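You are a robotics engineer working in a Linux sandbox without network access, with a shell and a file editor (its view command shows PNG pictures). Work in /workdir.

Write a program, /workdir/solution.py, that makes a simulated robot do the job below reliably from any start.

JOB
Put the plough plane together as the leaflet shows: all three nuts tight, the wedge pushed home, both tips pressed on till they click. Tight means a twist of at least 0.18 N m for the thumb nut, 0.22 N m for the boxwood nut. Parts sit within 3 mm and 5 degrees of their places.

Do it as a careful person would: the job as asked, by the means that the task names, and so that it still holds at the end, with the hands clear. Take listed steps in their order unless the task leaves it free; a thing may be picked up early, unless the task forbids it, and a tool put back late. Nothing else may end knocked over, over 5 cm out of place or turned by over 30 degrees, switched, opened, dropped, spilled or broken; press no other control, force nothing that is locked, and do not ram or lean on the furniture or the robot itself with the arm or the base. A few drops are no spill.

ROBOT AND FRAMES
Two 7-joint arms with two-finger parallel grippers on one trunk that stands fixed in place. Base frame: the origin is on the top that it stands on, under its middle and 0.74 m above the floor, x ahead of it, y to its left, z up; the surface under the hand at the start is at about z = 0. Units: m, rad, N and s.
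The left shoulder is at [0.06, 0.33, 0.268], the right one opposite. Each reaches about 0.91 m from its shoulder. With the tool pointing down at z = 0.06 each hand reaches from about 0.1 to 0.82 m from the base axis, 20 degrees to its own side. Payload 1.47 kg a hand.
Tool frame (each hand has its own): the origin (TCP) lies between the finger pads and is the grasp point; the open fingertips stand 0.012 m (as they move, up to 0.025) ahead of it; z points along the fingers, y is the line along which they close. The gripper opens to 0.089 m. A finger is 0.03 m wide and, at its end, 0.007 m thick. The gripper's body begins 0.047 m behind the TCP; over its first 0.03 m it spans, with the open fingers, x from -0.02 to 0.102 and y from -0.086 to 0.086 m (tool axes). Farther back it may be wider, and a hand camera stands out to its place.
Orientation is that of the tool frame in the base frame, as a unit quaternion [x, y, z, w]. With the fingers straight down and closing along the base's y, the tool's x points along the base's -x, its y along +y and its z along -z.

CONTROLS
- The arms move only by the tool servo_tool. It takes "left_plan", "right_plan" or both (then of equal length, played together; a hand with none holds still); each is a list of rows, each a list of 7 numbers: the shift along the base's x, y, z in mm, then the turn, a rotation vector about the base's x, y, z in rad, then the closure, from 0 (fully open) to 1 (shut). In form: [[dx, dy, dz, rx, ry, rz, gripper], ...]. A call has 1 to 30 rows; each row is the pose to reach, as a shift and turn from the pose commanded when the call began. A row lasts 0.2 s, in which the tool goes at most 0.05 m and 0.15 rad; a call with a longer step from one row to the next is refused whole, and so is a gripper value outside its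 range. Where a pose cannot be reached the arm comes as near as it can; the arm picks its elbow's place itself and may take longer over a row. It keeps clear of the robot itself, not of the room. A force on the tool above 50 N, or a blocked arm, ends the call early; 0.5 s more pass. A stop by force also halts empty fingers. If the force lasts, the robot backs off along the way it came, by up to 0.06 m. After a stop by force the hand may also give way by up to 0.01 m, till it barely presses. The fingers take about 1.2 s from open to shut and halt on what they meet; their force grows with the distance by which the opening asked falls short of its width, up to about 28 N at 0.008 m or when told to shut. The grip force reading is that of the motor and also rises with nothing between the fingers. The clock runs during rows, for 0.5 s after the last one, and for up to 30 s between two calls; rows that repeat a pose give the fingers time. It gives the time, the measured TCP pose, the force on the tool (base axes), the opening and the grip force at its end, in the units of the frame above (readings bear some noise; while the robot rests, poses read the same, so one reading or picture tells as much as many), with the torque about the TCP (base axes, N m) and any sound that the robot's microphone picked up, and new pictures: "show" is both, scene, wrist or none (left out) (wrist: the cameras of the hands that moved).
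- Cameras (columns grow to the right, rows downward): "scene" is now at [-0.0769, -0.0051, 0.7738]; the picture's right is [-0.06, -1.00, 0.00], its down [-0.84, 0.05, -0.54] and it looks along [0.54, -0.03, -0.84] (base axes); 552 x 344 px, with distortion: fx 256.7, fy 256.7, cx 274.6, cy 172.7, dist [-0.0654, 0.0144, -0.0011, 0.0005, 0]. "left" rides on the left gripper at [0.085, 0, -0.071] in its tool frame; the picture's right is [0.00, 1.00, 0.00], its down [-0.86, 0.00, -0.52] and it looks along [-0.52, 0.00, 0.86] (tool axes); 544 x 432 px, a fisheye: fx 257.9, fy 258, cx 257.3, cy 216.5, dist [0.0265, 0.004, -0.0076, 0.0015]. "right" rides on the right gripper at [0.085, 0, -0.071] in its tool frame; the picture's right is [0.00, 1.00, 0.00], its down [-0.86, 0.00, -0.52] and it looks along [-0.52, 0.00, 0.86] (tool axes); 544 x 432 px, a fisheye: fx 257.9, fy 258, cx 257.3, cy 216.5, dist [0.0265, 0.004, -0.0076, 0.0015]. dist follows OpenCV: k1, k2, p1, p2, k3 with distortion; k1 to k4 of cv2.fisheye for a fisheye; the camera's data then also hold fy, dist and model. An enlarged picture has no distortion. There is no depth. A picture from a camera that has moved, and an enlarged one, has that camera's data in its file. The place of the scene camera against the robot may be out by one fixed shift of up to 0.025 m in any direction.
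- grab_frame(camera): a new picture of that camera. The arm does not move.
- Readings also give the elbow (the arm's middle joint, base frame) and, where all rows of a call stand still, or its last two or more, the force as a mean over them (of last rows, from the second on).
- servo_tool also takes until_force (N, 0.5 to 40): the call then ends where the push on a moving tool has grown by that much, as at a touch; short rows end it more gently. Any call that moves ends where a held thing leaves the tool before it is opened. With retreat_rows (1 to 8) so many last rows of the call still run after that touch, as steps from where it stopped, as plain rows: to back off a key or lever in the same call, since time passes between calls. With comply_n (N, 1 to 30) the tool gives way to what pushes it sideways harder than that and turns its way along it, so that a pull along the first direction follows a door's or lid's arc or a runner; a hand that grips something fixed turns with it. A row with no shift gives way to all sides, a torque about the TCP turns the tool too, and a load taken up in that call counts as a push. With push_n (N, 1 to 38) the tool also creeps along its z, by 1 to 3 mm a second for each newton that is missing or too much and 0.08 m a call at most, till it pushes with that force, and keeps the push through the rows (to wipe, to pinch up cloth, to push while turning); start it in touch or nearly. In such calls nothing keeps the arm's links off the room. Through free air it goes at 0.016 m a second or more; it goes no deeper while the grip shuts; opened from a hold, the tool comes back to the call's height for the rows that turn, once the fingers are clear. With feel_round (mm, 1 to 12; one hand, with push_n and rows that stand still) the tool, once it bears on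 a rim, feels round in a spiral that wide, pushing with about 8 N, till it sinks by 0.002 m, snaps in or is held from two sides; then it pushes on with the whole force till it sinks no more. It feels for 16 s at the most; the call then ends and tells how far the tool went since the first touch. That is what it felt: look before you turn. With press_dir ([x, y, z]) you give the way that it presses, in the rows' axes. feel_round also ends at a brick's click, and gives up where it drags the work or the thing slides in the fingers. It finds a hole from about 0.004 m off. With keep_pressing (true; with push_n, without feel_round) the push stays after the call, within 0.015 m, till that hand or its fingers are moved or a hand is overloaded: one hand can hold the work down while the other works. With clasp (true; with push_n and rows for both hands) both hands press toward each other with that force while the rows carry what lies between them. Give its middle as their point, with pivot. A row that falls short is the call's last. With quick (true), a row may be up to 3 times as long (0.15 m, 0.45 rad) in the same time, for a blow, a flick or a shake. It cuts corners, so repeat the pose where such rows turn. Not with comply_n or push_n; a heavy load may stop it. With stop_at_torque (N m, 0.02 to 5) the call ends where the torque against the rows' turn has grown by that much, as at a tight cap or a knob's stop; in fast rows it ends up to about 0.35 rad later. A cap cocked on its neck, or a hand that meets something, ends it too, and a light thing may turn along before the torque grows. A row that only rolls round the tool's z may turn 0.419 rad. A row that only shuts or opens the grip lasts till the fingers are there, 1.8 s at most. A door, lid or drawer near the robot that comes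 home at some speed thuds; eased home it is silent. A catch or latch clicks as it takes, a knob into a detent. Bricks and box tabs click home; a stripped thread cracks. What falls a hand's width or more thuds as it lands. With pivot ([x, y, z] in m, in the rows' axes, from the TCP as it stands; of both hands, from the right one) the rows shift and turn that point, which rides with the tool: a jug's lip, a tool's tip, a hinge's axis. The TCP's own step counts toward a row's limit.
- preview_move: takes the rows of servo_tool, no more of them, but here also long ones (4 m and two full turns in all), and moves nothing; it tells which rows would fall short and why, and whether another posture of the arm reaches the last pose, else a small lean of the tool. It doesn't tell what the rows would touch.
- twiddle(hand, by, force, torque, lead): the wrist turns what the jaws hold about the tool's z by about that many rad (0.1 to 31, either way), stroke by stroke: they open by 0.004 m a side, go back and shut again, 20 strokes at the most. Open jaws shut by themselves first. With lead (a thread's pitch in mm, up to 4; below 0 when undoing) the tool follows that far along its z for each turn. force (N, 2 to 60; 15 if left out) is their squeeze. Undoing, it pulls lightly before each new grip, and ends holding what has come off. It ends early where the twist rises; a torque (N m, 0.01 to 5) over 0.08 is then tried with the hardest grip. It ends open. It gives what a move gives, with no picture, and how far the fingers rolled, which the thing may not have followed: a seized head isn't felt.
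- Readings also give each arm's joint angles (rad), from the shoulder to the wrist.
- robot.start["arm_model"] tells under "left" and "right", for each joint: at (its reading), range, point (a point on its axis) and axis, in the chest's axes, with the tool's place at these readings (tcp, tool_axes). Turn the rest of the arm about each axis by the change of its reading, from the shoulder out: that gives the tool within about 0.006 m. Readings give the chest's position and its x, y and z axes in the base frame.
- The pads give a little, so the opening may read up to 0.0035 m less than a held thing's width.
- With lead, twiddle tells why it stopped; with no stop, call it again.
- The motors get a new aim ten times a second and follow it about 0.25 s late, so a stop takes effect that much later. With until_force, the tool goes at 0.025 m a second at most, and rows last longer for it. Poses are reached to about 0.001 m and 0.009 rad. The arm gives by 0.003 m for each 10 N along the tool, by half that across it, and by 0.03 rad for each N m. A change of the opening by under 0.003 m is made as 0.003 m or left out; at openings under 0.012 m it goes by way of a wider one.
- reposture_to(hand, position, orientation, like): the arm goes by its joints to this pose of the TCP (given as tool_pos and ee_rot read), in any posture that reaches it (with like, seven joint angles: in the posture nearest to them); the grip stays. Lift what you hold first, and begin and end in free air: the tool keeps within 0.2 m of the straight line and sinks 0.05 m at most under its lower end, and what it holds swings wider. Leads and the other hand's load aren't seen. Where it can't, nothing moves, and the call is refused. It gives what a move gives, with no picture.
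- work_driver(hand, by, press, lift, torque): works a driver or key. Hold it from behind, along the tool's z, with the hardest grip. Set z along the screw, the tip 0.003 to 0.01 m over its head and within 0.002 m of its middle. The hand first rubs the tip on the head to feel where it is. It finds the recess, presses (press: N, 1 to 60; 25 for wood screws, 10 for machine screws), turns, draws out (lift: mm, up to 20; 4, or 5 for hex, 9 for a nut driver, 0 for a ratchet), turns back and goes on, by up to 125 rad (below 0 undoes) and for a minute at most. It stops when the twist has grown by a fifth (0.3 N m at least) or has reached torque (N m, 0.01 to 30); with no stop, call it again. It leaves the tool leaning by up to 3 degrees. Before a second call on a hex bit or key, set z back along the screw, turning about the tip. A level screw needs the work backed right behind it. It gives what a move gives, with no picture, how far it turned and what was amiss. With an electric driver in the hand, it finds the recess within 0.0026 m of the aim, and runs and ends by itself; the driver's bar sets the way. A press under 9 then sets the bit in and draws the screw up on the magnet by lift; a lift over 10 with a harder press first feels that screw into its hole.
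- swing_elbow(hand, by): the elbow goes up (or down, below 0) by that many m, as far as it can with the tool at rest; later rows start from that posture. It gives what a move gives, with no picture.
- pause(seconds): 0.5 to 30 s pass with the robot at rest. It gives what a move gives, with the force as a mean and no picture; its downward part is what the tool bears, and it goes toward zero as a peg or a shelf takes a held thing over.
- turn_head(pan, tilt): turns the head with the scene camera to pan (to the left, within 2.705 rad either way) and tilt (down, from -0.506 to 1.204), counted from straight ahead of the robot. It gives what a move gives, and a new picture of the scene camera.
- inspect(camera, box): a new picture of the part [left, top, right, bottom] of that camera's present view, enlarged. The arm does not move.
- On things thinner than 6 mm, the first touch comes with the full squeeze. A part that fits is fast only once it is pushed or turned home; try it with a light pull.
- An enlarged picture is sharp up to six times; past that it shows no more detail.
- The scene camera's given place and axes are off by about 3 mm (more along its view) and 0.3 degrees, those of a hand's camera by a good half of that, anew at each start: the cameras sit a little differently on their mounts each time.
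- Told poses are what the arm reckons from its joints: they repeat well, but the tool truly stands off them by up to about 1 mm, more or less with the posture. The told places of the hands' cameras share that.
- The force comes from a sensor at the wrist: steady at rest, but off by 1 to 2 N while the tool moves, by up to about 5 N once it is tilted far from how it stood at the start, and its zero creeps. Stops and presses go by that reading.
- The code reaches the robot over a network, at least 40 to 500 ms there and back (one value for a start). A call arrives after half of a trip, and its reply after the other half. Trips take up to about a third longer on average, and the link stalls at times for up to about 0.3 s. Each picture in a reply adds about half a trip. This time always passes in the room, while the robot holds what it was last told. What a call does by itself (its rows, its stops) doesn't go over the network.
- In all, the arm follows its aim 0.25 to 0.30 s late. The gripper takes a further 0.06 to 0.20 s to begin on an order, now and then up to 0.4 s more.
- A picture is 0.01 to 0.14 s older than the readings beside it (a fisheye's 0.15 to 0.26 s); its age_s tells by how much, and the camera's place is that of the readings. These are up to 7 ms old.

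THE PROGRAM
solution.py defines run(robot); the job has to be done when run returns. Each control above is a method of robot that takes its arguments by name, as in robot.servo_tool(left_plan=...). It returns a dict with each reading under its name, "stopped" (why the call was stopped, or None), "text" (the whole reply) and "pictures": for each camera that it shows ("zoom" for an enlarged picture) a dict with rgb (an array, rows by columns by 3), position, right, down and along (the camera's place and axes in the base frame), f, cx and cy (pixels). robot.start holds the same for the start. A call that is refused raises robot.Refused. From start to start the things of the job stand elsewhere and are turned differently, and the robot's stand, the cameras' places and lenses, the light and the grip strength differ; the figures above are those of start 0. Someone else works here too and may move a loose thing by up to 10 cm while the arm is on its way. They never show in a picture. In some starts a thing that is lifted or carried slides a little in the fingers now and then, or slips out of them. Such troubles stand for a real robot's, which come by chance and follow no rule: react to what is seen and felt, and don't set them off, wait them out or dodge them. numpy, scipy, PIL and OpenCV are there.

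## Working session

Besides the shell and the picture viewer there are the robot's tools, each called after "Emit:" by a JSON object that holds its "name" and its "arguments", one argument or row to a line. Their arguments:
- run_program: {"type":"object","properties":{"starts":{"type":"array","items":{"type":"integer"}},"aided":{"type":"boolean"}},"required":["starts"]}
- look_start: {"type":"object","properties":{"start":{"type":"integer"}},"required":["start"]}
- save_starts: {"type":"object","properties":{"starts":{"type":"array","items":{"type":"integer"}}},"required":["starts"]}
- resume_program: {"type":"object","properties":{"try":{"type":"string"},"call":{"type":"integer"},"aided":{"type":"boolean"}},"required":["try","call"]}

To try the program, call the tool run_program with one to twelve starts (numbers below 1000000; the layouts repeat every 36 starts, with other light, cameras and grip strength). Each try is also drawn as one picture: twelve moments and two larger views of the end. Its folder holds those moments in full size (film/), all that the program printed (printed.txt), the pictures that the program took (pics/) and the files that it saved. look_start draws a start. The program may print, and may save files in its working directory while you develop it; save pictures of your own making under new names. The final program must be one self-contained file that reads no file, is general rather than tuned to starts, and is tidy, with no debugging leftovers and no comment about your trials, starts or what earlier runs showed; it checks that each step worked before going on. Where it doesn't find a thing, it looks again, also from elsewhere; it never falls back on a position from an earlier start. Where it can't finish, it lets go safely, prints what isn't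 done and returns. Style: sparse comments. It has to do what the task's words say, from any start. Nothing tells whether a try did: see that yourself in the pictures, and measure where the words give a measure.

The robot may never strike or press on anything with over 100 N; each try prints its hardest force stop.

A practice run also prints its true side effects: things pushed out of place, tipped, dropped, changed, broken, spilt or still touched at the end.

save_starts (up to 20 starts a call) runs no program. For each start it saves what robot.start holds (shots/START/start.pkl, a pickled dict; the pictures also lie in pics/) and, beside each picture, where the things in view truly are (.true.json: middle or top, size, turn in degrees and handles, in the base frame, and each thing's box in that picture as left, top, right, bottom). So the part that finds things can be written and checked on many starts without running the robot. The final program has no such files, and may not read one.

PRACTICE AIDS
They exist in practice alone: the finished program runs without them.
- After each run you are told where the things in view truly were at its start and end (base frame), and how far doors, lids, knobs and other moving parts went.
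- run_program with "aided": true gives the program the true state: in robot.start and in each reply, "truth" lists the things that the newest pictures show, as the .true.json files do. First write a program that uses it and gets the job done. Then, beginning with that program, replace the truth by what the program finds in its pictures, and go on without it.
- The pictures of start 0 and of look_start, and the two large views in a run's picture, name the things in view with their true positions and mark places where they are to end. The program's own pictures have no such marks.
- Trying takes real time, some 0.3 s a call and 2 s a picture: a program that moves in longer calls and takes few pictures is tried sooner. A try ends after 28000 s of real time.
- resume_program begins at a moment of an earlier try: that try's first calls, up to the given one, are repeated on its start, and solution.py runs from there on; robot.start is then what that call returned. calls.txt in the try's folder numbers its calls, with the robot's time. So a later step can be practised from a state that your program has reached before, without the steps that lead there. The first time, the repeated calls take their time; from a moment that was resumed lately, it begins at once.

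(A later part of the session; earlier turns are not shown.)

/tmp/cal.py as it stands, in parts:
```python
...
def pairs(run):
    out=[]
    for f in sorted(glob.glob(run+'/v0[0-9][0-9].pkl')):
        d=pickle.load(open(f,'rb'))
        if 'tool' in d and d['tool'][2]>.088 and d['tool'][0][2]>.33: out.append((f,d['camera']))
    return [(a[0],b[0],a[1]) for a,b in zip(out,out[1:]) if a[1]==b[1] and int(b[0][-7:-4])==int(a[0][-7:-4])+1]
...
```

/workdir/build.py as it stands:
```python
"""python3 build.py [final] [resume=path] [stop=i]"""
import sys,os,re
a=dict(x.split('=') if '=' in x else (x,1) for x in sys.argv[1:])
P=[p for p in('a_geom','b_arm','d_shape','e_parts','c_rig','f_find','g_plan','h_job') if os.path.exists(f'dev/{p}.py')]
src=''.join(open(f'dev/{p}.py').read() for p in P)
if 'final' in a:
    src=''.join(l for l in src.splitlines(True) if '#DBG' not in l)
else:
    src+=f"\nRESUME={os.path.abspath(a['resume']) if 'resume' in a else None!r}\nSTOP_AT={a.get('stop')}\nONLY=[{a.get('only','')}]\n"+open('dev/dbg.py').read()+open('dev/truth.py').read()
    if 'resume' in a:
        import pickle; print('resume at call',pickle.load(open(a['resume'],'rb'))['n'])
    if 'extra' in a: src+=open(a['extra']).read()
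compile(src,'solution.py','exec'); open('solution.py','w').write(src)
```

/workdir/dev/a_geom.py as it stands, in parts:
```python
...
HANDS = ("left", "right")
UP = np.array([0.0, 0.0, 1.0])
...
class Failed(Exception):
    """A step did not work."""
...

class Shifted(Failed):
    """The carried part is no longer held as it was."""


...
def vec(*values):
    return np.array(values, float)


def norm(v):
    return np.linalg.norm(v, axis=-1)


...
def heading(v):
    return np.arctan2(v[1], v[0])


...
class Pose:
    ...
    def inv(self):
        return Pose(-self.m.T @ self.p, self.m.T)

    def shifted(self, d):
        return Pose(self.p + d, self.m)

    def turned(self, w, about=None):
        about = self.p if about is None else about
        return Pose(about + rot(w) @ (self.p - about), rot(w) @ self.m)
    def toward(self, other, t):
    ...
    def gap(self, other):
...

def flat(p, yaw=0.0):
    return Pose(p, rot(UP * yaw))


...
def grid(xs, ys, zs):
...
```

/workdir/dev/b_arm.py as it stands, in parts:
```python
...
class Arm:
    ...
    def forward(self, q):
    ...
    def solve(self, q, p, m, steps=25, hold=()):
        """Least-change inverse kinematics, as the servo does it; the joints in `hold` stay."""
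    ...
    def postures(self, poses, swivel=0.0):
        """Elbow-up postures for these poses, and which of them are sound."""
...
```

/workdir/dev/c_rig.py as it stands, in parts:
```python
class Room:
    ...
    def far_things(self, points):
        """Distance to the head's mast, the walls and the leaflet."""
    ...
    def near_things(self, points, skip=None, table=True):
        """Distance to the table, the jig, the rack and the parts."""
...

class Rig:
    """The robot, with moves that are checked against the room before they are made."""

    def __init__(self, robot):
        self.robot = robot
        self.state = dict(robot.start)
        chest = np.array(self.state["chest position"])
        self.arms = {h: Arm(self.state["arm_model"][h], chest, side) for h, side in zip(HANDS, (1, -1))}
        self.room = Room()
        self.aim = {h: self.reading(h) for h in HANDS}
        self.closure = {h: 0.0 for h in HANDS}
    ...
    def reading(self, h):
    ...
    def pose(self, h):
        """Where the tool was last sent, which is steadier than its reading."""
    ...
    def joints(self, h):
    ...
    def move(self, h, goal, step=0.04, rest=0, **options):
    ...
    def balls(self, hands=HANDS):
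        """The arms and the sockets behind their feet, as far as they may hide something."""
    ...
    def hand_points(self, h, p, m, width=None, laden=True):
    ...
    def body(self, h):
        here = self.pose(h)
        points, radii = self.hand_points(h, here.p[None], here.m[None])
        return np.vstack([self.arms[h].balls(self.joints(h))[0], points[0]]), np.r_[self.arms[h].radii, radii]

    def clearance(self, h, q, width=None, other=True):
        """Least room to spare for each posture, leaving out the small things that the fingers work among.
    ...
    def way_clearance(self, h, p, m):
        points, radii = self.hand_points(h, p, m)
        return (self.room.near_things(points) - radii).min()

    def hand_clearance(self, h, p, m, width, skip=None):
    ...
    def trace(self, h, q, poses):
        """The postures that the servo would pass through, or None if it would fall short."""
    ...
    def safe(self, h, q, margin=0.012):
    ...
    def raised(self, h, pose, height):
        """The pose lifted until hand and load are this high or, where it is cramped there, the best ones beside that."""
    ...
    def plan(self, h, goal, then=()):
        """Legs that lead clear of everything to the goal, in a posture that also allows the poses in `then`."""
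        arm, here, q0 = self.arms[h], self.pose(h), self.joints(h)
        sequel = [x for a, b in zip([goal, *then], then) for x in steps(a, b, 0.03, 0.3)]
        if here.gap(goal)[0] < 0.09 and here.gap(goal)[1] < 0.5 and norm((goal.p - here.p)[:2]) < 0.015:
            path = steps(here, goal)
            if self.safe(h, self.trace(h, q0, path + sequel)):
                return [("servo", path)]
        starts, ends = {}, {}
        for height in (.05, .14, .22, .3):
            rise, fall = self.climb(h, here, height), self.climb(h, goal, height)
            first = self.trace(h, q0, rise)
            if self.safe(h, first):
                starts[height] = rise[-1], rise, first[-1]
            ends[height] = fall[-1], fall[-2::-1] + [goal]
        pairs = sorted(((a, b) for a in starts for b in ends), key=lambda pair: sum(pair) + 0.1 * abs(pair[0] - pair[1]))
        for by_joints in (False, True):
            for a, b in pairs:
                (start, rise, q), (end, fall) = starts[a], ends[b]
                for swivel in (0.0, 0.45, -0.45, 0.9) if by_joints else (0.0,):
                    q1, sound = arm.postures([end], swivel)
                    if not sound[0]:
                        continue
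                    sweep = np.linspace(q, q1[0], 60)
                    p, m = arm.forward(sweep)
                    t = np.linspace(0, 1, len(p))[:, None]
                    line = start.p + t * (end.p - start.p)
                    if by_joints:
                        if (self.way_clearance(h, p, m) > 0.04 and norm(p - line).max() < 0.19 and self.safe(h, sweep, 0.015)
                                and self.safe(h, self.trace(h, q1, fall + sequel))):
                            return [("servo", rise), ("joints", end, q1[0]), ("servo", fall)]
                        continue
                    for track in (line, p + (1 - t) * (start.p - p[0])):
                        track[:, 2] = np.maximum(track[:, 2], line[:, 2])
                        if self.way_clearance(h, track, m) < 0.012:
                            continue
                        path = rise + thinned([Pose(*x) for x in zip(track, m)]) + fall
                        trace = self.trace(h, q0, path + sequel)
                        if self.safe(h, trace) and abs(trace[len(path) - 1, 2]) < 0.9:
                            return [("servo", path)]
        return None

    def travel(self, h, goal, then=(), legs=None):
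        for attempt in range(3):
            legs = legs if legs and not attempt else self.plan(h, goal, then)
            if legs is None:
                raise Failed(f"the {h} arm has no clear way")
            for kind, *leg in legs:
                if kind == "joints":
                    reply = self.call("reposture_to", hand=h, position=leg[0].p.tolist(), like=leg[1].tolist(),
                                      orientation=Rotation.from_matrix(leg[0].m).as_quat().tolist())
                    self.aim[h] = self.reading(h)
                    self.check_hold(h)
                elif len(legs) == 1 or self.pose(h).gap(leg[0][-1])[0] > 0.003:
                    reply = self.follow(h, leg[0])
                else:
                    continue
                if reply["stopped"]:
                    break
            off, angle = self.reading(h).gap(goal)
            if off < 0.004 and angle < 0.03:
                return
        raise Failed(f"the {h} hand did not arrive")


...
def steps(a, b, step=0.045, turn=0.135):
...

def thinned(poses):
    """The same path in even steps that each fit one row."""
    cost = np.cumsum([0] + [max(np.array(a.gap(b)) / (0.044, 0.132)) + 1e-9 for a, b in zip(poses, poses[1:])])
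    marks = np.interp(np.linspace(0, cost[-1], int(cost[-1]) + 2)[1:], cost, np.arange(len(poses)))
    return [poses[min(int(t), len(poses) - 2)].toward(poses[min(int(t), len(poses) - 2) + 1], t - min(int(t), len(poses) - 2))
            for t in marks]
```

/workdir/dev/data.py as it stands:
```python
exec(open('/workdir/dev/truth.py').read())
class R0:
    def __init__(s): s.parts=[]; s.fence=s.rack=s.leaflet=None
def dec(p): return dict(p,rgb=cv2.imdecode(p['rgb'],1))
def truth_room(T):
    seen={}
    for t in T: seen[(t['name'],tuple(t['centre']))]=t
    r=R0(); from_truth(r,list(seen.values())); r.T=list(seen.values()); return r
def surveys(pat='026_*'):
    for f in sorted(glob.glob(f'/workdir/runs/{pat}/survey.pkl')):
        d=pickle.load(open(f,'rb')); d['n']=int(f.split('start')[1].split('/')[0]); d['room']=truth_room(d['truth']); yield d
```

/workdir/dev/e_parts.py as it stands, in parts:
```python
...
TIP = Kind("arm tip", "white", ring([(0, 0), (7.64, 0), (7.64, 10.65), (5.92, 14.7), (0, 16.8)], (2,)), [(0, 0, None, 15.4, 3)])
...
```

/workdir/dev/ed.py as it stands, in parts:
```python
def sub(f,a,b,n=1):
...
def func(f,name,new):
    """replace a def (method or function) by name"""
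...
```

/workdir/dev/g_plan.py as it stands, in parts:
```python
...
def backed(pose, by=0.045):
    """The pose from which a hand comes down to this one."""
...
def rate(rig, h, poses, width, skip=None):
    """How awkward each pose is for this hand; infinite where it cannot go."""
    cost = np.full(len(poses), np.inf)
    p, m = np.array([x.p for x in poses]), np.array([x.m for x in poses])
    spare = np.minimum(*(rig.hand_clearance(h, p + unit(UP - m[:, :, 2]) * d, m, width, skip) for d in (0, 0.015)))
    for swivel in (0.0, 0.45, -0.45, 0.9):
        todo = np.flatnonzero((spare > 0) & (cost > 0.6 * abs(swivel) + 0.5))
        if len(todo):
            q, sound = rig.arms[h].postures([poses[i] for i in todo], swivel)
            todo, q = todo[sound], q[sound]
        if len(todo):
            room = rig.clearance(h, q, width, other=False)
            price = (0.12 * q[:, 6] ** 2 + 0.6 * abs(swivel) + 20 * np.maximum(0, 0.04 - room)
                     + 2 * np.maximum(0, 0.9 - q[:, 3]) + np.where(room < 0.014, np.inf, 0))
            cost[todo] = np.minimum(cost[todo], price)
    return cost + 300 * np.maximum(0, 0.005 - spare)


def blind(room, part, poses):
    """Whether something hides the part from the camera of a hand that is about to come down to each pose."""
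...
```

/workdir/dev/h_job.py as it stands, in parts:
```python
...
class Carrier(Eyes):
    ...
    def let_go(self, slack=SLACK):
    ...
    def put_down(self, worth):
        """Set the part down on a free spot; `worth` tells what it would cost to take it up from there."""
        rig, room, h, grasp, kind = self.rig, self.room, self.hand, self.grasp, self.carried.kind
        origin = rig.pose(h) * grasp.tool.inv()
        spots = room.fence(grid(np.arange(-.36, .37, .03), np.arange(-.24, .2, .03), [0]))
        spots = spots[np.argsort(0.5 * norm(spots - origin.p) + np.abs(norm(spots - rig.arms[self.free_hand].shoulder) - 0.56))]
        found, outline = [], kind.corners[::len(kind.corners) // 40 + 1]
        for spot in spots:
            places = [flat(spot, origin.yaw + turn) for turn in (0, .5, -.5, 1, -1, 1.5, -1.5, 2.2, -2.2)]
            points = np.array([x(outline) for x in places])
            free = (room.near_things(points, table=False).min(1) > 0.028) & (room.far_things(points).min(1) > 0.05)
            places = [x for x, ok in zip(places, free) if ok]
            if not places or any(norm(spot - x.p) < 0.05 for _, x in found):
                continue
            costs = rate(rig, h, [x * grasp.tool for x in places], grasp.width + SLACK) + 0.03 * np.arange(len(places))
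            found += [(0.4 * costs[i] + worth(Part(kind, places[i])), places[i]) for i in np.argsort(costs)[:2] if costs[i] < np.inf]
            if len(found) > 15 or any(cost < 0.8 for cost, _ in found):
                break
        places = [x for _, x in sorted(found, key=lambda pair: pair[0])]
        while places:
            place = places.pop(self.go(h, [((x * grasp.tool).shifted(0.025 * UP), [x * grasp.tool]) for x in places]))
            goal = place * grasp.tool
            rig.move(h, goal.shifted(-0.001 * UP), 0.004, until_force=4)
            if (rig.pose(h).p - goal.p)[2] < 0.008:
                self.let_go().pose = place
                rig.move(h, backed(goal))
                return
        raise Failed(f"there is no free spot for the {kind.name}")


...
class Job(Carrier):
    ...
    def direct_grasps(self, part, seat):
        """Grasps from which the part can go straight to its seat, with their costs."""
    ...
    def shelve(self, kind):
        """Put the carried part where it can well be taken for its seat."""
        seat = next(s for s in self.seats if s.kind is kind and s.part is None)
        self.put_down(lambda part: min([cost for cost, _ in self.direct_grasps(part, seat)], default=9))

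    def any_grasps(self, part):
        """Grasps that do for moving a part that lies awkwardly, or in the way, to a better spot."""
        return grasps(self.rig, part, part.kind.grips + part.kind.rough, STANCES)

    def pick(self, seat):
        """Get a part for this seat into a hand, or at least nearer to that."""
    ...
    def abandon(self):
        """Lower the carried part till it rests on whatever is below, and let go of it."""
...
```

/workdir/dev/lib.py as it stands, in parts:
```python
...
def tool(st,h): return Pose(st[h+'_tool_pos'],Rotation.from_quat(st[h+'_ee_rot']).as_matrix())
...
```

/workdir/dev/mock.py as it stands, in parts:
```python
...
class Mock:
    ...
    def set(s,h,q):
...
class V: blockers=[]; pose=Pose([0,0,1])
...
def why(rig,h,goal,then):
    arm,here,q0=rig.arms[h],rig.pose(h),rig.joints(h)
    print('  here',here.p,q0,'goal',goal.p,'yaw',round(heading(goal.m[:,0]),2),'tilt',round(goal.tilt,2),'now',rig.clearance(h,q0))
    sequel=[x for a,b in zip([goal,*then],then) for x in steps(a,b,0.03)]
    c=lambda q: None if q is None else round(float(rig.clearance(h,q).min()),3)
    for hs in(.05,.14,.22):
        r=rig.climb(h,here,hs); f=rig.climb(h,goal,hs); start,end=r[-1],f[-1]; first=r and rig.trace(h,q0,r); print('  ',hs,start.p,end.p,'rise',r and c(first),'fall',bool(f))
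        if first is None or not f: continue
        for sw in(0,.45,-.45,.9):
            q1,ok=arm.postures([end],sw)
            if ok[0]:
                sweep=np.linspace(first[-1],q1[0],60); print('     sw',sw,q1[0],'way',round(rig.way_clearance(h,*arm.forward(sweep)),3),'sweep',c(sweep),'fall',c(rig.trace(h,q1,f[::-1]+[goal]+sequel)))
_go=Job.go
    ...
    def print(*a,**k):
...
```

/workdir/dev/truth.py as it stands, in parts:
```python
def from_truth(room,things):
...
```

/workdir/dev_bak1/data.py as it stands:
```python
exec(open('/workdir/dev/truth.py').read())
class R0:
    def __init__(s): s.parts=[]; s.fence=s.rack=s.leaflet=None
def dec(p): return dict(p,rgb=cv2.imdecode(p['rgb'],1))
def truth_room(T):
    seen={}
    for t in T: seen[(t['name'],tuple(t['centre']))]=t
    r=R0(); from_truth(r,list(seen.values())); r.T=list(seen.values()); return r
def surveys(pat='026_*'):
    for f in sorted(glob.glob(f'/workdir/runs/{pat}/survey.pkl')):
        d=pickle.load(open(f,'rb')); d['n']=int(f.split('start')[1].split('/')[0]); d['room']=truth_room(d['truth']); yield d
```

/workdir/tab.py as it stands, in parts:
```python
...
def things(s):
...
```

```bash
cd /workdir && cat > /tmp/nw.py <<'EOF'
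import sys; sys.argv=['x']
exec(open('/workdir/dev/mock.py').read())
n=24; m=Mock(n); job=m.job=Job(m); from_truth(job.room,things(n)); rig=job.rig; room=job.room
for s in job.seats[:10]:
    p=next(p for p in room.parts if p.kind is s.kind and not p.fitted); p.fitted=True; p.pose=room.fence*s.pose; s.part=p
m.set('left',vec(-1.01,-0.45,0.28,1.84,0.12,1.73,-0.14)); m.set('right',vec(1.31,0.62,-0.16,1.8,0.13,0.74,-1.55))
for h in HANDS: rig.aim[h]=rig.reading(h)
rig.state=m.st
for h in HANDS: rig.aim[h]=rig.reading(h)
rig.state['right_grip_width']=.015
h='right'; here=rig.pose(h); arm=rig.arms[h]
for dz in np.arange(0,.25,.03):
    q=rig.trace(h,rig.joints(h),steps(here,here.shifted(UP*(dz+1e-3))))[-1:]; L=arm.balls(q)[0]
    print(round(dz,2),q[0],rig.clearance(h,q),(room.far_things(L[4:])-arm.radii[4:]).round(3).min(),np.argmin(room.far_things(L[4:])-arm.radii[4:])+4,L[4+np.argmin(room.far_things(L[4:])-arm.radii[4:])])
for hh in(.14,.22):
  for x in rig.raised(h,here,hh):
    q,_=arm.postures([x]); print(hh,x.p-here.p,rig.clearance(h,q),[round(rig.way_clearance(h,np.array([y.p for y in P]),np.array([y.m for y in P])),3) for f in (.012,.06) for P in [steps(here.shifted(UP*f),x,.008)]], rig.clearance(h,rig.trace(h,rig.joints(h),steps(here,x,.02))).min())
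p=[p for p in room.parts if p.kind is TIP]
for t in p: print(t.pose.p,[(round(c,2),g.hand,g.stance[1:],round(heading((t.pose*g.tool).m[:,0]),2)) for c,g in job.direct_grasps(t,job.seats[10])[:14]])
print(job.free_hand)
EOF
python3 /tmp/nw.py
```

```text
0.0 [ 1.31  0.62 -0.16  1.8   0.13  0.74 -1.55] [0.05] 0.169 9 [ 0.12 -0.13  0.48]
0.03 [ 1.32  0.56 -0.17  1.79  0.12  0.8  -1.54] [0.06] 0.174 9 [ 0.12 -0.14  0.49]
0.06 [ 1.32  0.51 -0.18  1.78  0.11  0.87 -1.54] [0.04] 0.18 9 [ 0.12 -0.15  0.5 ]
0.09 [ 1.33  0.46 -0.18  1.76  0.1   0.94 -1.53] [0.02] 0.185 9 [ 0.11 -0.16  0.51]
0.12 [ 1.33  0.43 -0.19  1.72  0.09  1.01 -1.52] [0.01] 0.19 9 [ 0.11 -0.17  0.51]
0.15 [ 1.33  0.39 -0.19  1.68  0.08  1.08 -1.52] [0.] 0.194 11 [ 0.15 -0.09  0.55]
0.18 [ 1.33  0.37 -0.2   1.63  0.07  1.16 -1.51] [0.] 0.198 11 [ 0.14 -0.09  0.56]
0.21 [ 1.33  0.35 -0.2   1.57  0.07  1.24 -1.51] [0.01] 0.201 11 [ 0.14 -0.1   0.57]
0.24 [ 1.33  0.34 -0.2   1.49  0.06  1.32 -1.51] [0.03] 0.202 4 [-0.02 -0.31  0.27]
0.14 [ 0.04 -0.04  0.14] [0.05] [np.float64(-0.009), np.float64(-0.004)] 0.04938761222727817
0.14 [ 0.   -0.05  0.14] [0.04] [np.float64(-0.008), np.float64(-0.004)] 0.035655767792814076
0.14 [0.05 0.   0.14] [0.05] [np.float64(-0.008), np.float64(-0.004)] 0.04600770335397373
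0.14 [ 0.01 -0.01  0.14] [0.02] [np.float64(-0.006), np.float64(-0.003)] 0.022774929472656226
0.14 [0.02 0.   0.14] [0.02] [np.float64(-0.004), np.float64(-0.003)] 0.020839478002155555
0.14 [0.04 0.04 0.14] [0.03] [np.float64(-0.009), np.float64(-0.001)] 0.0255117801615937
0.14 [ 0.   -0.02  0.14] [0.02] [np.float64(-0.007), np.float64(-0.003)] 0.015141934659552306
0.14 [0.1  0.   0.14] [0.1] [np.float64(-0.009), np.float64(-0.004)] 0.05317948076744822
0.22 [0.02 0.   0.22] [0.03] [np.float64(-0.004), np.float64(-0.003)] 0.013953621962386928
0.22 [ 0.01 -0.01  0.22] [0.04] [np.float64(-0.006), np.float64(-0.003)] 0.015329044308652848
0.22 [ 0.   -0.02  0.22] [0.03] [np.float64(-0.007), np.float64(-0.003)] 0.009938582851454028
0.22 [0.01 0.01 0.22] [0.02] [np.float64(-0.002), np.float64(-0.003)] 0.006140096397574466
0.22 [ 0.04 -0.04  0.22] [0.06] [np.float64(-0.007), np.float64(-0.003)] 0.034113127573669695
0.22 [ 0.   -0.05  0.22] [0.05] [np.float64(-0.007), np.float64(-0.003)] 0.023137350031195943
0.22 [0.04 0.04 0.22] [0.04] [np.float64(-0.005), np.float64(-0.002)] 0.01516663460068605
0.22 [0.05 0.   0.22] [0.06] [np.float64(-0.004), np.float64(-0.003)] 0.03153575219471811
[0.22 0.21 0.  ] [(np.float64(0.15), 'right', (0, 0), np.float64(1.34)), (np.float64(0.16), 'right', (0, 0), np.float64(1.08)), (np.float64(0.16), 'right', (0, 0), np.float64(1.61)), (np.float64(0.18), 'right', (0, 0), np.float64(0.82)), (np.float64(0.19), 'right', (0, 0), np.float64(1.87)), (np.float64(0.21), 'right', (0, 0), np.float64(0.56)), (np.float64(0.27), 'right', (0, 0), np.float64(0.3)), (np.float64(0.34), 'right', (0, 0), np.float64(0.03)), (np.float64(0.38), 'right', (0.15, 0), np.float64(1.34)), (np.float64(0.38), 'right', (0.15, 0), np.float64(1.08)), (np.float64(0.4), 'right', (0.15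, 0), np.float64(1.61)), (np.float64(0.42), 'right', (0.15, 0), np.float64(0.82)), (np.float64(0.43), 'right', (0, 0), np.float64(-0.23)), (np.float64(0.43), 'right', (0, 0), np.float64(2.13))]
[0.29 0.2  0.  ] [(np.float64(0.84), 'right', (-0.25, 0), np.float64(2.64)), (np.float64(0.95), 'right', (-0.25, 0), np.float64(2.9)), (np.float64(0.99), 'right', (0, -0.006), np.float64(2.64)), (np.float64(1.15), 'right', (0, -0.011), np.float64(2.37)), (np.float64(1.23), 'right', (0, -0.011), np.float64(2.64)), (np.float64(1.26), 'right', (-0.25, 0), np.float64(2.37)), (np.float64(1.31), 'left', (-0.25, 0), np.float64(2.9)), (np.float64(1.33), 'right', (0, -0.011), np.float64(2.9)), (np.float64(1.45), 'right', (0, -0.006), np.float64(2.9)), (np.float64(1.52), 'left', (-0.25, 0), np.float64(2.64)), (np.float64(1.61), 'right', (0, 0), np.float64(2.64)), (np.float64(1.8), 'left', (-0.25, 0), np.float64(2.37)), (np.float64(1.84), 'right', (0, -0.006), np.float64(2.37)), (np.float64(1.94), 'left', (0, -0.011), np.float64(2.9))]
left
```

```bash
cd /workdir && cp -r dev dev_bak2 && cat > /tmp/e.py <<'EOF'
exec(open('/workdir/dev/ed.py').read())
func('c_rig','raised','@@')
sub('c_rig','@@\n\n','')
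func('c_rig','climb','''
    def climb(self, h, pose, q):
        """For each of some heights, the steps that get hand and load there; they swerve where the arm is cramped."""
        arm, path, out = self.arms[h], [], {}
        points, radii = self.hand_points(h, *stacked([pose]))
        bottom = (points[0, :, 2] - radii).min()
        for height in (.05, .14, .22, .3):
            while bottom < height - 0.005:
                for swerves in (SWERVES[:1], SWERVES):
                    options = [pose.shifted([x, y, 0.02]).turned(UP * turn) for x, y, turn in swerves]
                    postures, miss = arm.solve(np.tile(q, (len(options), 1)), *stacked(options), steps=5)
                    cost = (6 * np.maximum(0, 0.028 - self.clearance(h, postures)) + 0.3 * np.maximum(0, 0.75 - postures[:, 3])
                            + 20 * miss + norm(swerves * [1, 1, 0.1]))
                    if cost[0] < 0.012:
                        break
                    for share in (0.5, 1):
                        cost[1:] += self.way_clearance(h, *stacked([pose.toward(x, share) for x in options]))[1:] < 0.002
                pose, q, bottom = options[np.argmin(cost)], postures[np.argmin(cost)], bottom + 0.02
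                path.append(pose)
            out[height] = list(path) or [pose]
        return out
''')
sub('c_rig','''        return (self.room.near_things(points) - radii).min()
''','''        return (self.room.near_things(points) - radii).min(1)
''')
sub('c_rig','''        starts, ends = {}, {}
        for height in (.05, .14, .22, .3):
            rise, fall = self.climb(h, here, height), self.climb(h, goal, height)
            first = self.trace(h, q0, rise)
            if self.safe(h, first):
                starts[height] = rise[-1], rise, first[-1]
            ends[height] = fall[-1], fall[-2::-1] + [goal]
''','''        starts = {}
        for height, rise in self.climb(h, here, q0).items():
            first = self.trace(h, q0, rise)
            if self.safe(h, first):
                starts[height] = rise[-1], hastened(here, rise), first[-1]
        ends = {height: (rise[-1], hastened(rise[-1], rise[-2::-1] + [goal]))
                for height, rise in self.climb(h, goal, arm.postures([goal])[0][0]).items()}
''')
sub('c_rig','self.way_clearance(h, p, m) > 0.04','self.way_clearance(h, p, m).min() > 0.04')
sub('c_rig','self.way_clearance(h, track, m) < 0.012','self.way_clearance(h, track, m).min() < 0.012')
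sub('c_rig','''def thinned(poses):''','''def hastened(start, poses):
    """The same path, with short steps in one straight line joined in pairs."""
    out = [start]
    for x, after in zip(poses, poses[1:]):
        if max(out[-1].toward(after, 0.5).gap(x)) > 1e-5 or out[-1].gap(after)[0] > 0.045 or out[-1].gap(after)[1] > 0.14:
            out.append(x)
    return out[1:] + poses[-1:]


def thinned(poses):''')
sub('c_rig','''

class Rig:''','''

SWERVES = grid([0, -0.015, 0.015], [0, -0.015, 0.015], [0, -0.13, 0.13])


class Rig:''')
sub('a_geom','''def flat(p''','''def stacked(poses):
    return np.array([x.p for x in poses]), np.array([x.m for x in poses])


def flat(p''')
sub('b_arm','p, m = np.array([x.p for x in poses]), np.array([x.m for x in poses])','p, m = stacked(poses)')
sub('g_plan','p, m = np.array([x.p for x in poses]), np.array([x.m for x in poses])','p, m = stacked(poses)')
sub('c_rig','self.hand_points(h, here.p[None], here.m[None])','self.hand_points(h, *stacked([here]))')
sub('mock','''r=rig.climb(h,here,hs); f=rig.climb(h,goal,hs);''','''r=rig.climb(h,here,q0)[hs]; f=rig.climb(h,goal,arm.postures([goal])[0][0])[hs];''')
sub('mock','rig.way_clearance(h,*arm.forward(sweep))','rig.way_clearance(h,*arm.forward(sweep)).min()')
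EOF
python3 /tmp/e.py && timeout 170 python3 dev/mock.py 24 10 | cut -c1-250
```

```text
24 t690 n229 j1 cpu28 (np.float64(0.012), 'boxwood nut', 'right', 'travel') l l0.15 l r r/4.2 r r r/5.2 r/5.2 l r r0.3 
10 t718 n243 j1 cpu39 (np.float64(0.013), 'wedge', 'right', 'travel') l l l l l/4.2 l l l/5.2 Fl/5.2 Fl l l0.15 
```

```bash
cd /workdir && cat > /tmp/e.py <<'EOF'
exec(open('/workdir/dev/ed.py').read())
sub('a_geom','''class Shifted(Failed):
    """The carried part is no longer held as it was."""''','''class Awkward(Failed):
    """The hand cannot go on with the hold that it has."""''')
sub('h_job','Shifted','Awkward',0)
sub('h_job','raise Failed(f"the {h} arm has no clear way")','raise Awkward(f"the {h} arm has no clear way")')
sub('c_rig','raise Failed(f"the {h} arm has no clear way")','raise Awkward(f"the {h} arm has no clear way")')
sub('h_job','''        self.put_down(lambda part: min([cost for cost, _ in self.direct_grasps(part, seat)], default=9))
''','''        try:
            self.put_down(lambda part: min([cost for cost, _ in self.direct_grasps(part, seat)], default=9))
        except Awkward:
            if self.rig.pose(self.hand)(self.grasp.tool.inv().p)[2] < 0.02:
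                self.abandon()
            raise
''')
sub('h_job','''        self.let_go()

    def withdraw''','''        self.let_go()
        rig.move(h, backed(rig.pose(h)))

    def withdraw''')
EOF
python3 /tmp/e.py && python3 build.py
(python3 dev/mock.py -j1 $(seq 0 35) > /tmp/mk1.txt 2>&1 &)
```

```text
(no output)
```

Emit:
{"name": "run_program", "arguments": {
  "starts": [118,132,110,137,117,125,116,143],
  "aided": true
}}

```text
start 118: the program ran to its end; ended at 705 s after 287 calls; force stops 0; side effects: none; picture: runs/031_start118/film.png
truly, at the start (base frame, m): plough stock middle [0.732, 0.12, 0.02], turned -17.0 degrees; wedge middle [0.597, -0.138, 0.006], turned -2.0 degrees; depth stop middle [0.341, 0.041, 0.017], turned -131.0 degrees; spacer collar middle [0.379, 0.02, 0.006], turned -171.0 degrees; brass washer middle [0.305, 0.035, 0.019], turned -180.0 degrees; spacer collar middle [0.53, 0.082, 0.006], turned -136.0 degrees; brass washer middle [0.25, 0.035, 0.019], turned 180.0 degrees; thumb nut middle [0.229, -0.151, 0.008], turned 89.0 degrees; boxwood nut middle [0.304, 0.166, 0.008], turned -83.0 degrees; arm tip middle [0.083, -0.15, 0.009], turned -133.0 degrees; boxwood nut middle [0.094, -0.001, 0.008], turned 104.0 degrees; arm tip middle [0.411, -0.21, 0.009], turned 157.0 degrees; leaflet middle [0.447, -0.352, 0.133], turned 178.0 degrees; plough fence middle [0.5, -0.056, 0.061], turned 180.0 degrees
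truly, at the end (base frame, m): plough stock middle [0.5, -0.036, 0.07], turned -180.0 degrees; wedge middle [0.475, -0.015, 0.065], turned -50.0 degrees; depth stop middle [0.5, -0.038, 0.086], turned -179.0 degrees; spacer collar middle [0.44, -0.035, 0.044], turned 99.0 degrees; brass washer middle [0.56, -0.036, 0.082], turned -165.0 degrees; spacer collar middle [0.56, -0.035, 0.044], turned -135.0 degrees; brass washer middle [0.44, -0.036, 0.082], turned -165.0 degrees; thumb nut middle [0.5, -0.031, 0.09], turned -96.0 degrees; boxwood nut middle [0.56, -0.035, 0.092], turned 55.0 degrees; arm tip middle [0.44, -0.035, 0.113], turned -104.0 degrees; boxwood nut middle [0.44, -0.035, 0.092], turned -89.0 degrees; arm tip middle [0.56, -0.035, 0.113], turned 157.0 degrees; leaflet middle [0.447, -0.352, 0.133], turned 178.0 degrees
With the spacer collar: no hand can get at the depth stop.
The plough plane is assembled.

start 132: the program ran to its end; ended at 860 s after 171 calls; force stops 0; side effects: none; picture: runs/031_start132/film.png
truly, at the start (base frame, m): plough stock middle [0.471, 0.409, 0.02], turned 54.0 degrees; wedge middle [0.578, 0.314, 0.006], turned 178.0 degrees; depth stop middle [0.258, 0.247, 0.009], turned -64.0 degrees; spacer collar middle [0.531, 0.162, 0.006], turned -35.0 degrees; brass washer middle [0.191, 0.099, 0.019], turned -135.0 degrees; spacer collar middle [0.526, 0.079, 0.006], turned -61.0 degrees; brass washer middle [0.152, 0.06, 0.019], turned -135.0 degrees; thumb nut middle [0.28, -0.079, 0.008], turned 164.0 degrees; boxwood nut middle [0.034, 0.108, 0.008], turned -121.0 degrees; arm tip middle [0.216, 0.211, 0.009], turned -58.0 degrees; boxwood nut middle [0.312, 0.048, 0.008], turned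 71.0 degrees; arm tip middle [0.289, 0.195, 0.009], turned -164.0 degrees; plough fence middle [0.393, 0.173, 0.061], turned -135.0 degrees; leaflet middle [0.591, -0.052, 0.133], turned -135.0 degrees
truly, at the end (base frame, m): plough stock middle [0.378, 0.187, 0.07], turned -135.0 degrees; wedge middle [0.578, 0.314, 0.006], turned 178.0 degrees; depth stop middle [0.38, 0.185, 0.086], turned -134.0 degrees; spacer collar middle [0.42, 0.23, 0.044], turned -18.0 degrees; brass washer middle [0.191, 0.099, 0.019], turned -135.0 degrees; spacer collar middle [0.336, 0.144, 0.044], turned -29.0 degrees; brass washer middle [0.152, 0.06, 0.019], turned -135.0 degrees; thumb nut middle [0.375, 0.19, 0.09], turned -109.0 degrees; boxwood nut middle [0.034, 0.108, 0.008], turned -121.0 degrees; arm tip middle [0.216, 0.211, 0.009], turned -58.0 degrees; boxwood nut middle [0.312, 0.048, 0.008], turned 71.0 degrees; arm tip middle [0.289, 0.195, 0.009], turned -164.0 degrees
With the thumb nut: the thumb nut is not tight on its seat.
With the thumb nut: the thumb nut is not tight on its seat.
With the thumb nut: the thumb nut is not tight on its seat.
With the thumb nut: the thumb nut is not tight on its seat.
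With the thumb nut: the thumb nut is not tight on its seat.
With the thumb nut: the thumb nut is not tight on its seat.
With the thumb nut: servo_tool was refused: row 11 steps farther than a row can; nothing moved.
With the thumb nut: servo_tool was refused: row 11 steps farther than a row can; nothing moved.
With the thumb nut: servo_tool was refused: row 11 steps farther than a row can; nothing moved.
With the thumb nut: servo_tool was refused: row 11 steps farther than a row can; nothing moved.
With the thumb nut: servo_tool was refused: row 11 steps farther than a row can; nothing moved.
With the thumb nut: servo_tool was refused: row 11 steps farther than a row can; nothing moved.
With the thumb nut: servo_tool was refused: row 11 steps farther than a row can; nothing moved.
With the thumb nut: servo_tool was refused: row 11 steps farther than a row can; nothing moved.
Stopped: the thumb nut could not be fitted. Not done: thumb nut, brass washer, brass washer, boxwood nut, boxwood nut, wedge, arm tip, arm tip.

start 110: the program ran to its end; ended at 280 s after 150 calls; force stops 0; side effects: none; picture: runs/031_start110/film.png
truly, at the start (base frame, m): plough stock middle [0.781, -0.008, 0.02], turned -13.0 degrees; wedge middle [0.681, -0.192, 0.006], turned 99.0 degrees; depth stop middle [0.129, -0.128, 0.015], turned 158.0 degrees; spacer collar middle [0.498, -0.166, 0.006], turned -98.0 degrees; brass washer middle [0.205, 0.035, 0.019], turned -180.0 degrees; spacer collar middle [0.301, -0.134, 0.006], turned -168.0 degrees; brass washer middle [0.15, 0.035, 0.019], turned -180.0 degrees; thumb nut middle [0.14, -0.16, 0.008], turned 67.0 degrees; boxwood nut middle [0.121, 0.113, 0.008], turned 94.0 degrees; arm tip middle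 [0.266, -0.077, 0.009], turned -89.0 degrees; boxwood nut middle [0.112, 0.205, 0.008], turned -116.0 degrees; arm tip middle [0.441, 0.02, 0.009], turned 44.0 degrees; leaflet middle [0.383, -0.343, 0.133], turned 176.0 degrees; plough fence middle [0.4, -0.056, 0.061], turned -180.0 degrees
truly, at the end (base frame, m): plough stock middle [0.491, 0.044, 0.017], turned -15.0 degrees; wedge middle [0.681, -0.192, 0.006], turned 99.0 degrees; depth stop middle [0.129, -0.128, 0.015], turned 158.0 degrees; spacer collar middle [0.34, -0.034, 0.044], turned -89.0 degrees; brass washer middle [0.205, 0.035, 0.019], turned -180.0 degrees; spacer collar middle [0.46, -0.034, 0.044], turned -137.0 degrees; brass washer middle [0.15, 0.035, 0.019], turned -180.0 degrees; thumb nut middle [0.14, -0.16, 0.008], turned 67.0 degrees; boxwood nut middle [0.121, 0.113, 0.008], turned 94.0 degrees; arm tip middle [0.266, -0.077, 0.009], turned -89.0 degrees; boxwood nut middle [0.112, 0.205, 0.008], turned -116.0 degrees; arm tip middle [0.439, 0.014, 0.009], turned 45.0 degrees; leaflet middle [0.383, -0.343, 0.133], turned 176.0 degrees
With the spacer collar: the spacer collar was not caught by the fingers.
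With the stock: the part slipped out of the fingers.
Stopped: no stock is to be seen. Not done: stock, depth stop, thumb nut, brass washer, brass washer, boxwood nut, boxwood nut, wedge, arm tip, arm tip.

start 137: the program ran to its end; ended at 720 s after 295 calls; force stops 0; side effects: none; picture: runs/031_start137/film.png
truly, at the start (base frame, m): plough stock middle [0.749, -0.078, 0.02], turned 32.0 degrees; wedge middle [0.49, -0.198, 0.006], turned -40.0 degrees; depth stop middle [0.436, 0.027, 0.021], turned -7.0 degrees; spacer collar middle [0.352, -0.15, 0.006], turned 61.0 degrees; brass washer middle [0.305, 0.035, 0.019], turned -180.0 degrees; spacer collar middle [0.425, 0.033, 0.006], turned 128.0 degrees; brass washer middle [0.25, 0.035, 0.019], turned -180.0 degrees; thumb nut middle [0.354, 0.123, 0.008], turned 30.0 degrees; boxwood nut middle [0.186, -0.228, 0.008], turned 85.0 degrees; arm tip middle [0.432, 0.148, 0.009], turned 44.0 degrees; boxwood nut middle [0.271, -0.042, 0.008], turned -18.0 degrees; arm tip middle [0.404, -0.128, 0.009], turned 127.0 degrees; leaflet middle [0.491, -0.375, 0.133], turned 179.0 degrees; plough fence middle [0.5, -0.056, 0.061], turned -180.0 degrees
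truly, at the end (base frame, m): plough stock middle [0.501, -0.035, 0.07], turned -180.0 degrees; wedge middle [0.476, -0.015, 0.065], turned -50.0 degrees; depth stop middle [0.501, -0.037, 0.086], turned -180.0 degrees; spacer collar middle [0.441, -0.035, 0.044], turned 75.0 degrees; brass washer middle [0.561, -0.036, 0.082], turned -165.0 degrees; spacer collar middle [0.561, -0.035, 0.044], turned -157.0 degrees; brass washer middle [0.441, -0.036, 0.082], turned -164.0 degrees; thumb nut middle [0.501, -0.031, 0.09], turned 157.0 degrees; boxwood nut middle [0.441, -0.035, 0.092], turned -132.0 degrees; arm tip middle [0.441, -0.035, 0.113], turned 28.0 degrees; boxwood nut middle [0.561, -0.035, 0.092], turned 152.0 degrees; arm tip middle [0.561, -0.035, 0.113], turned -173.0 degrees; leaflet middle [0.491, -0.375, 0.133], turned 179.0 degrees
With the spacer collar: the depth stop is not where it was.
With the spacer collar: the depth stop cannot be made out.
With the depth stop: the depth stop is not where it was.
With the wedge: the wedge is not where it was.
The plough plane is assembled.

start 117: the program ran to its end; ended at 707 s after 285 calls; force stops 0; side effects: none; picture: runs/031_start117/film.png
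truly, at the start (base frame, m): plough stock middle [0.559, 0.156, 0.02], turned -102.0 degrees; wedge middle [0.798, -0.149, 0.006], turned -158.0 degrees; depth stop middle [0.393, 0.121, 0.014], turned 8.0 degrees; spacer collar middle [0.665, 0.03, 0.006], turned 26.0 degrees; brass washer middle [0.305, 0.035, 0.019], turned -180.0 degrees; spacer collar middle [0.694, 0.149, 0.006], turned 65.0 degrees; brass washer middle [0.25, 0.035, 0.019], turned -180.0 degrees; thumb nut middle [0.048, -0.061, 0.008], turned 4.0 degrees; boxwood nut middle [0.429, 0.154, 0.008], turned 94.0 degrees; arm tip middle [0.307, -0.022, 0.009], turned -152.0 degrees; boxwood nut middle [0.313, -0.207, 0.008], turned -147.0 degrees; arm tip middle [0.363, 0.109, 0.009], turned 91.0 degrees; plough fence middle [0.5, -0.056, 0.061], turned -180.0 degrees; leaflet middle [0.55, -0.376, 0.133], turned -179.0 degrees
truly, at the end (base frame, m): plough stock middle [0.5, -0.036, 0.07], turned -180.0 degrees; wedge middle [0.475, -0.015, 0.065], turned -50.0 degrees; depth stop middle [0.501, -0.038, 0.086], turned -180.0 degrees; spacer collar middle [0.561, -0.036, 0.044], turned 26.0 degrees; brass washer middle [0.56, -0.035, 0.082], turned -165.0 degrees; spacer collar middle [0.44, -0.036, 0.044], turned 36.0 degrees; brass washer middle [0.44, -0.036, 0.082], turned -164.0 degrees; thumb nut middle [0.5, -0.031, 0.09], turned -155.0 degrees; boxwood nut middle [0.561, -0.035, 0.092], turned -126.0 degrees; arm tip middle [0.561, -0.035, 0.113], turned -122.0 degrees; boxwood nut middle [0.441, -0.035, 0.092], turned -9.0 degrees; arm tip middle [0.441, -0.035, 0.113], turned 75.0 degrees; leaflet middle [0.55, -0.376, 0.133], turned -179.0 degrees
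With the boxwood nut: the boxwood nut has not taken the thread.
The plough plane is assembled.

start 125: the program ran to its end; ended at 737 s after 299 calls; force stops 0; side effects: none; picture: runs/031_start125/film.png
truly, at the start (base frame, m): plough stock middle [0.228, 0.185, 0.02], turned -95.0 degrees; wedge middle [0.491, 0.168, 0.006], turned 19.0 degrees; depth stop middle [0.797, -0.013, 0.026], turned -105.0 degrees; spacer collar middle [0.098, 0.008, 0.006], turned -149.0 degrees; brass washer middle [0.695, -0.035, 0.019], turned 0.0 degrees; spacer collar middle [0.32, 0.018, 0.006], turned -74.0 degrees; brass washer middle [0.75, -0.035, 0.019], turned 0.0 degrees; thumb nut middle [0.732, 0.157, 0.008], turned -23.0 degrees; boxwood nut middle [0.413, -0.091, 0.008], turned -174.0 degrees; arm tip middle [0.738, -0.093, 0.009], turned 162.0 degrees; boxwood nut middle [0.507, -0.056, 0.008], turned 152.0 degrees; arm tip middle [0.57, -0.081, 0.009], turned -43.0 degrees; leaflet middle [0.499, 0.351, 0.133], turned 0.0 degrees; plough fence middle [0.5, 0.056, 0.061], turned 0.0 degrees
truly, at the end (base frame, m): plough stock middle [0.499, 0.036, 0.07], turned 0.0 degrees; wedge middle [0.524, 0.015, 0.065], turned 130.0 degrees; depth stop middle [0.499, 0.039, 0.086], turned -1.0 degrees; spacer collar middle [0.56, 0.036, 0.044], turned 135.0 degrees; spacer collar middle [0.44, 0.036, 0.044], turned -90.0 degrees; brass washer middle [0.56, 0.036, 0.082], turned -5.0 degrees; thumb nut middle [0.499, 0.032, 0.09], turned 89.0 degrees; boxwood nut middle [0.559, 0.035, 0.092], turned -34.0 degrees; arm tip middle [0.559, 0.035, 0.113], turned 176.0 degrees; boxwood nut middle [0.439, 0.036, 0.092], turned 36.0 degrees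; arm tip middle [0.439, 0.036, 0.113], turned -43.0 degrees; leaflet middle [0.499, 0.351, 0.133], turned 0.0 degrees
With the boxwood nut: the boxwood nut has not taken the thread.
The plough plane is assembled.

start 116: the program ran to its end; ended at 767 s after 289 calls; force stops 0; side effects: none; picture: runs/031_start116/film.png
truly, at the start (base frame, m): plough stock middle [0.206, 0.157, 0.02], turned 151.0 degrees; wedge middle [0.507, -0.044, 0.006], turned -8.0 degrees; depth stop middle [0.698, 0.282, 0.014], turned -161.0 degrees; spacer collar middle [0.266, 0.008, 0.006], turned -114.0 degrees; brass washer middle [0.695, -0.035, 0.019], turned 0.0 degrees; spacer collar middle [0.237, -0.06, 0.006], turned 10.0 degrees; brass washer middle [0.75, -0.035, 0.019], turned 0.0 degrees; thumb nut middle [0.695, 0.116, 0.008], turned 117.0 degrees; boxwood nut middle [0.482, 0.189, 0.008], turned 90.0 degrees; arm tip middle [0.399, 0.196, 0.009], turned 165.0 degrees; boxwood nut middle [0.745, 0.273, 0.008], turned 95.0 degrees; arm tip middle [0.652, -0.137, 0.009], turned -143.0 degrees; leaflet middle [0.415, 0.362, 0.133], turned -3.0 degrees; plough fence middle [0.5, 0.056, 0.061], turned 0.0 degrees
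truly, at the end (base frame, m): plough stock middle [0.5, 0.035, 0.07], turned 1.0 degrees; wedge middle [0.525, 0.015, 0.065], turned 131.0 degrees; depth stop middle [0.5, 0.038, 0.086], turned 1.0 degrees; spacer collar middle [0.44, 0.035, 0.044], turned -129.0 degrees; brass washer middle [0.44, 0.035, 0.082], turned 16.0 degrees; spacer collar middle [0.56, 0.036, 0.044], turned -18.0 degrees; brass washer middle [0.56, 0.036, 0.082], turned 1.0 degrees; thumb nut middle [0.5, 0.031, 0.09], turned -128.0 degrees; boxwood nut middle [0.44, 0.035, 0.092], turned -131.0 degrees; arm tip middle [0.44, 0.035, 0.113], turned 180.0 degrees; boxwood nut middle [0.56, 0.035, 0.092], turned -158.0 degrees; arm tip middle [0.56, 0.035, 0.113], turned -128.0 degrees; leaflet middle [0.415, 0.362, 0.133], turned -3.0 degrees
With the boxwood nut: the boxwood nut has not taken the thread.
With the wedge: the wedge was not caught by the fingers.
The plough plane is assembled.

start 143: the program ran to its end; ended at 723 s after 290 calls; force stops 0; side effects: none; picture: runs/031_start143/film.png
truly, at the start (base frame, m): plough stock middle [0.356, -0.141, 0.02], turned 3.0 degrees; wedge middle [0.19, 0.138, 0.006], turned 44.0 degrees; depth stop middle [0.554, 0.209, 0.019], turned 17.0 degrees; spacer collar middle [0.57, -0.042, 0.006], turned -159.0 degrees; brass washer middle [0.695, -0.035, 0.019], turned 0.0 degrees; spacer collar middle [0.471, 0.227, 0.006], turned -106.0 degrees; brass washer middle [0.75, -0.035, 0.019], turned 0.0 degrees; thumb nut middle [0.567, 0.189, 0.008], turned -71.0 degrees; boxwood nut middle [0.777, 0.294, 0.008], turned -150.0 degrees; arm tip middle [0.439, -0.041, 0.009], turned -127.0 degrees; boxwood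 nut middle [0.635, 0.179, 0.008], turned -22.0 degrees; arm tip middle [0.499, 0.17, 0.009], turned -87.0 degrees; plough fence middle [0.5, 0.056, 0.061], turned 0.0 degrees; leaflet middle [0.436, 0.376, 0.133], turned 2.0 degrees
truly, at the end (base frame, m): plough stock middle [0.499, 0.036, 0.07], turned 0.0 degrees; wedge middle [0.524, 0.015, 0.065], turned 130.0 degrees; depth stop middle [0.499, 0.038, 0.086], turned 0.0 degrees; spacer collar middle [0.439, 0.036, 0.044], turned -143.0 degrees; brass washer middle [0.44, 0.035, 0.082], turned 16.0 degrees; spacer collar middle [0.559, 0.036, 0.044], turned -123.0 degrees; brass washer middle [0.56, 0.036, 0.082], turned 19.0 degrees; thumb nut middle [0.499, 0.032, 0.09], turned 41.0 degrees; boxwood nut middle [0.559, 0.035, 0.092], turned -41.0 degrees; arm tip middle [0.439, 0.036, 0.113], turned -23.0 degrees; boxwood nut middle [0.439, 0.036, 0.092], turned 85.0 degrees; arm tip middle [0.559, 0.035, 0.113], turned -102.0 degrees; leaflet middle [0.436, 0.376, 0.133], turned 2.0 degrees
With the stock: the stock is not where it was.
The plough plane is assembled.
```

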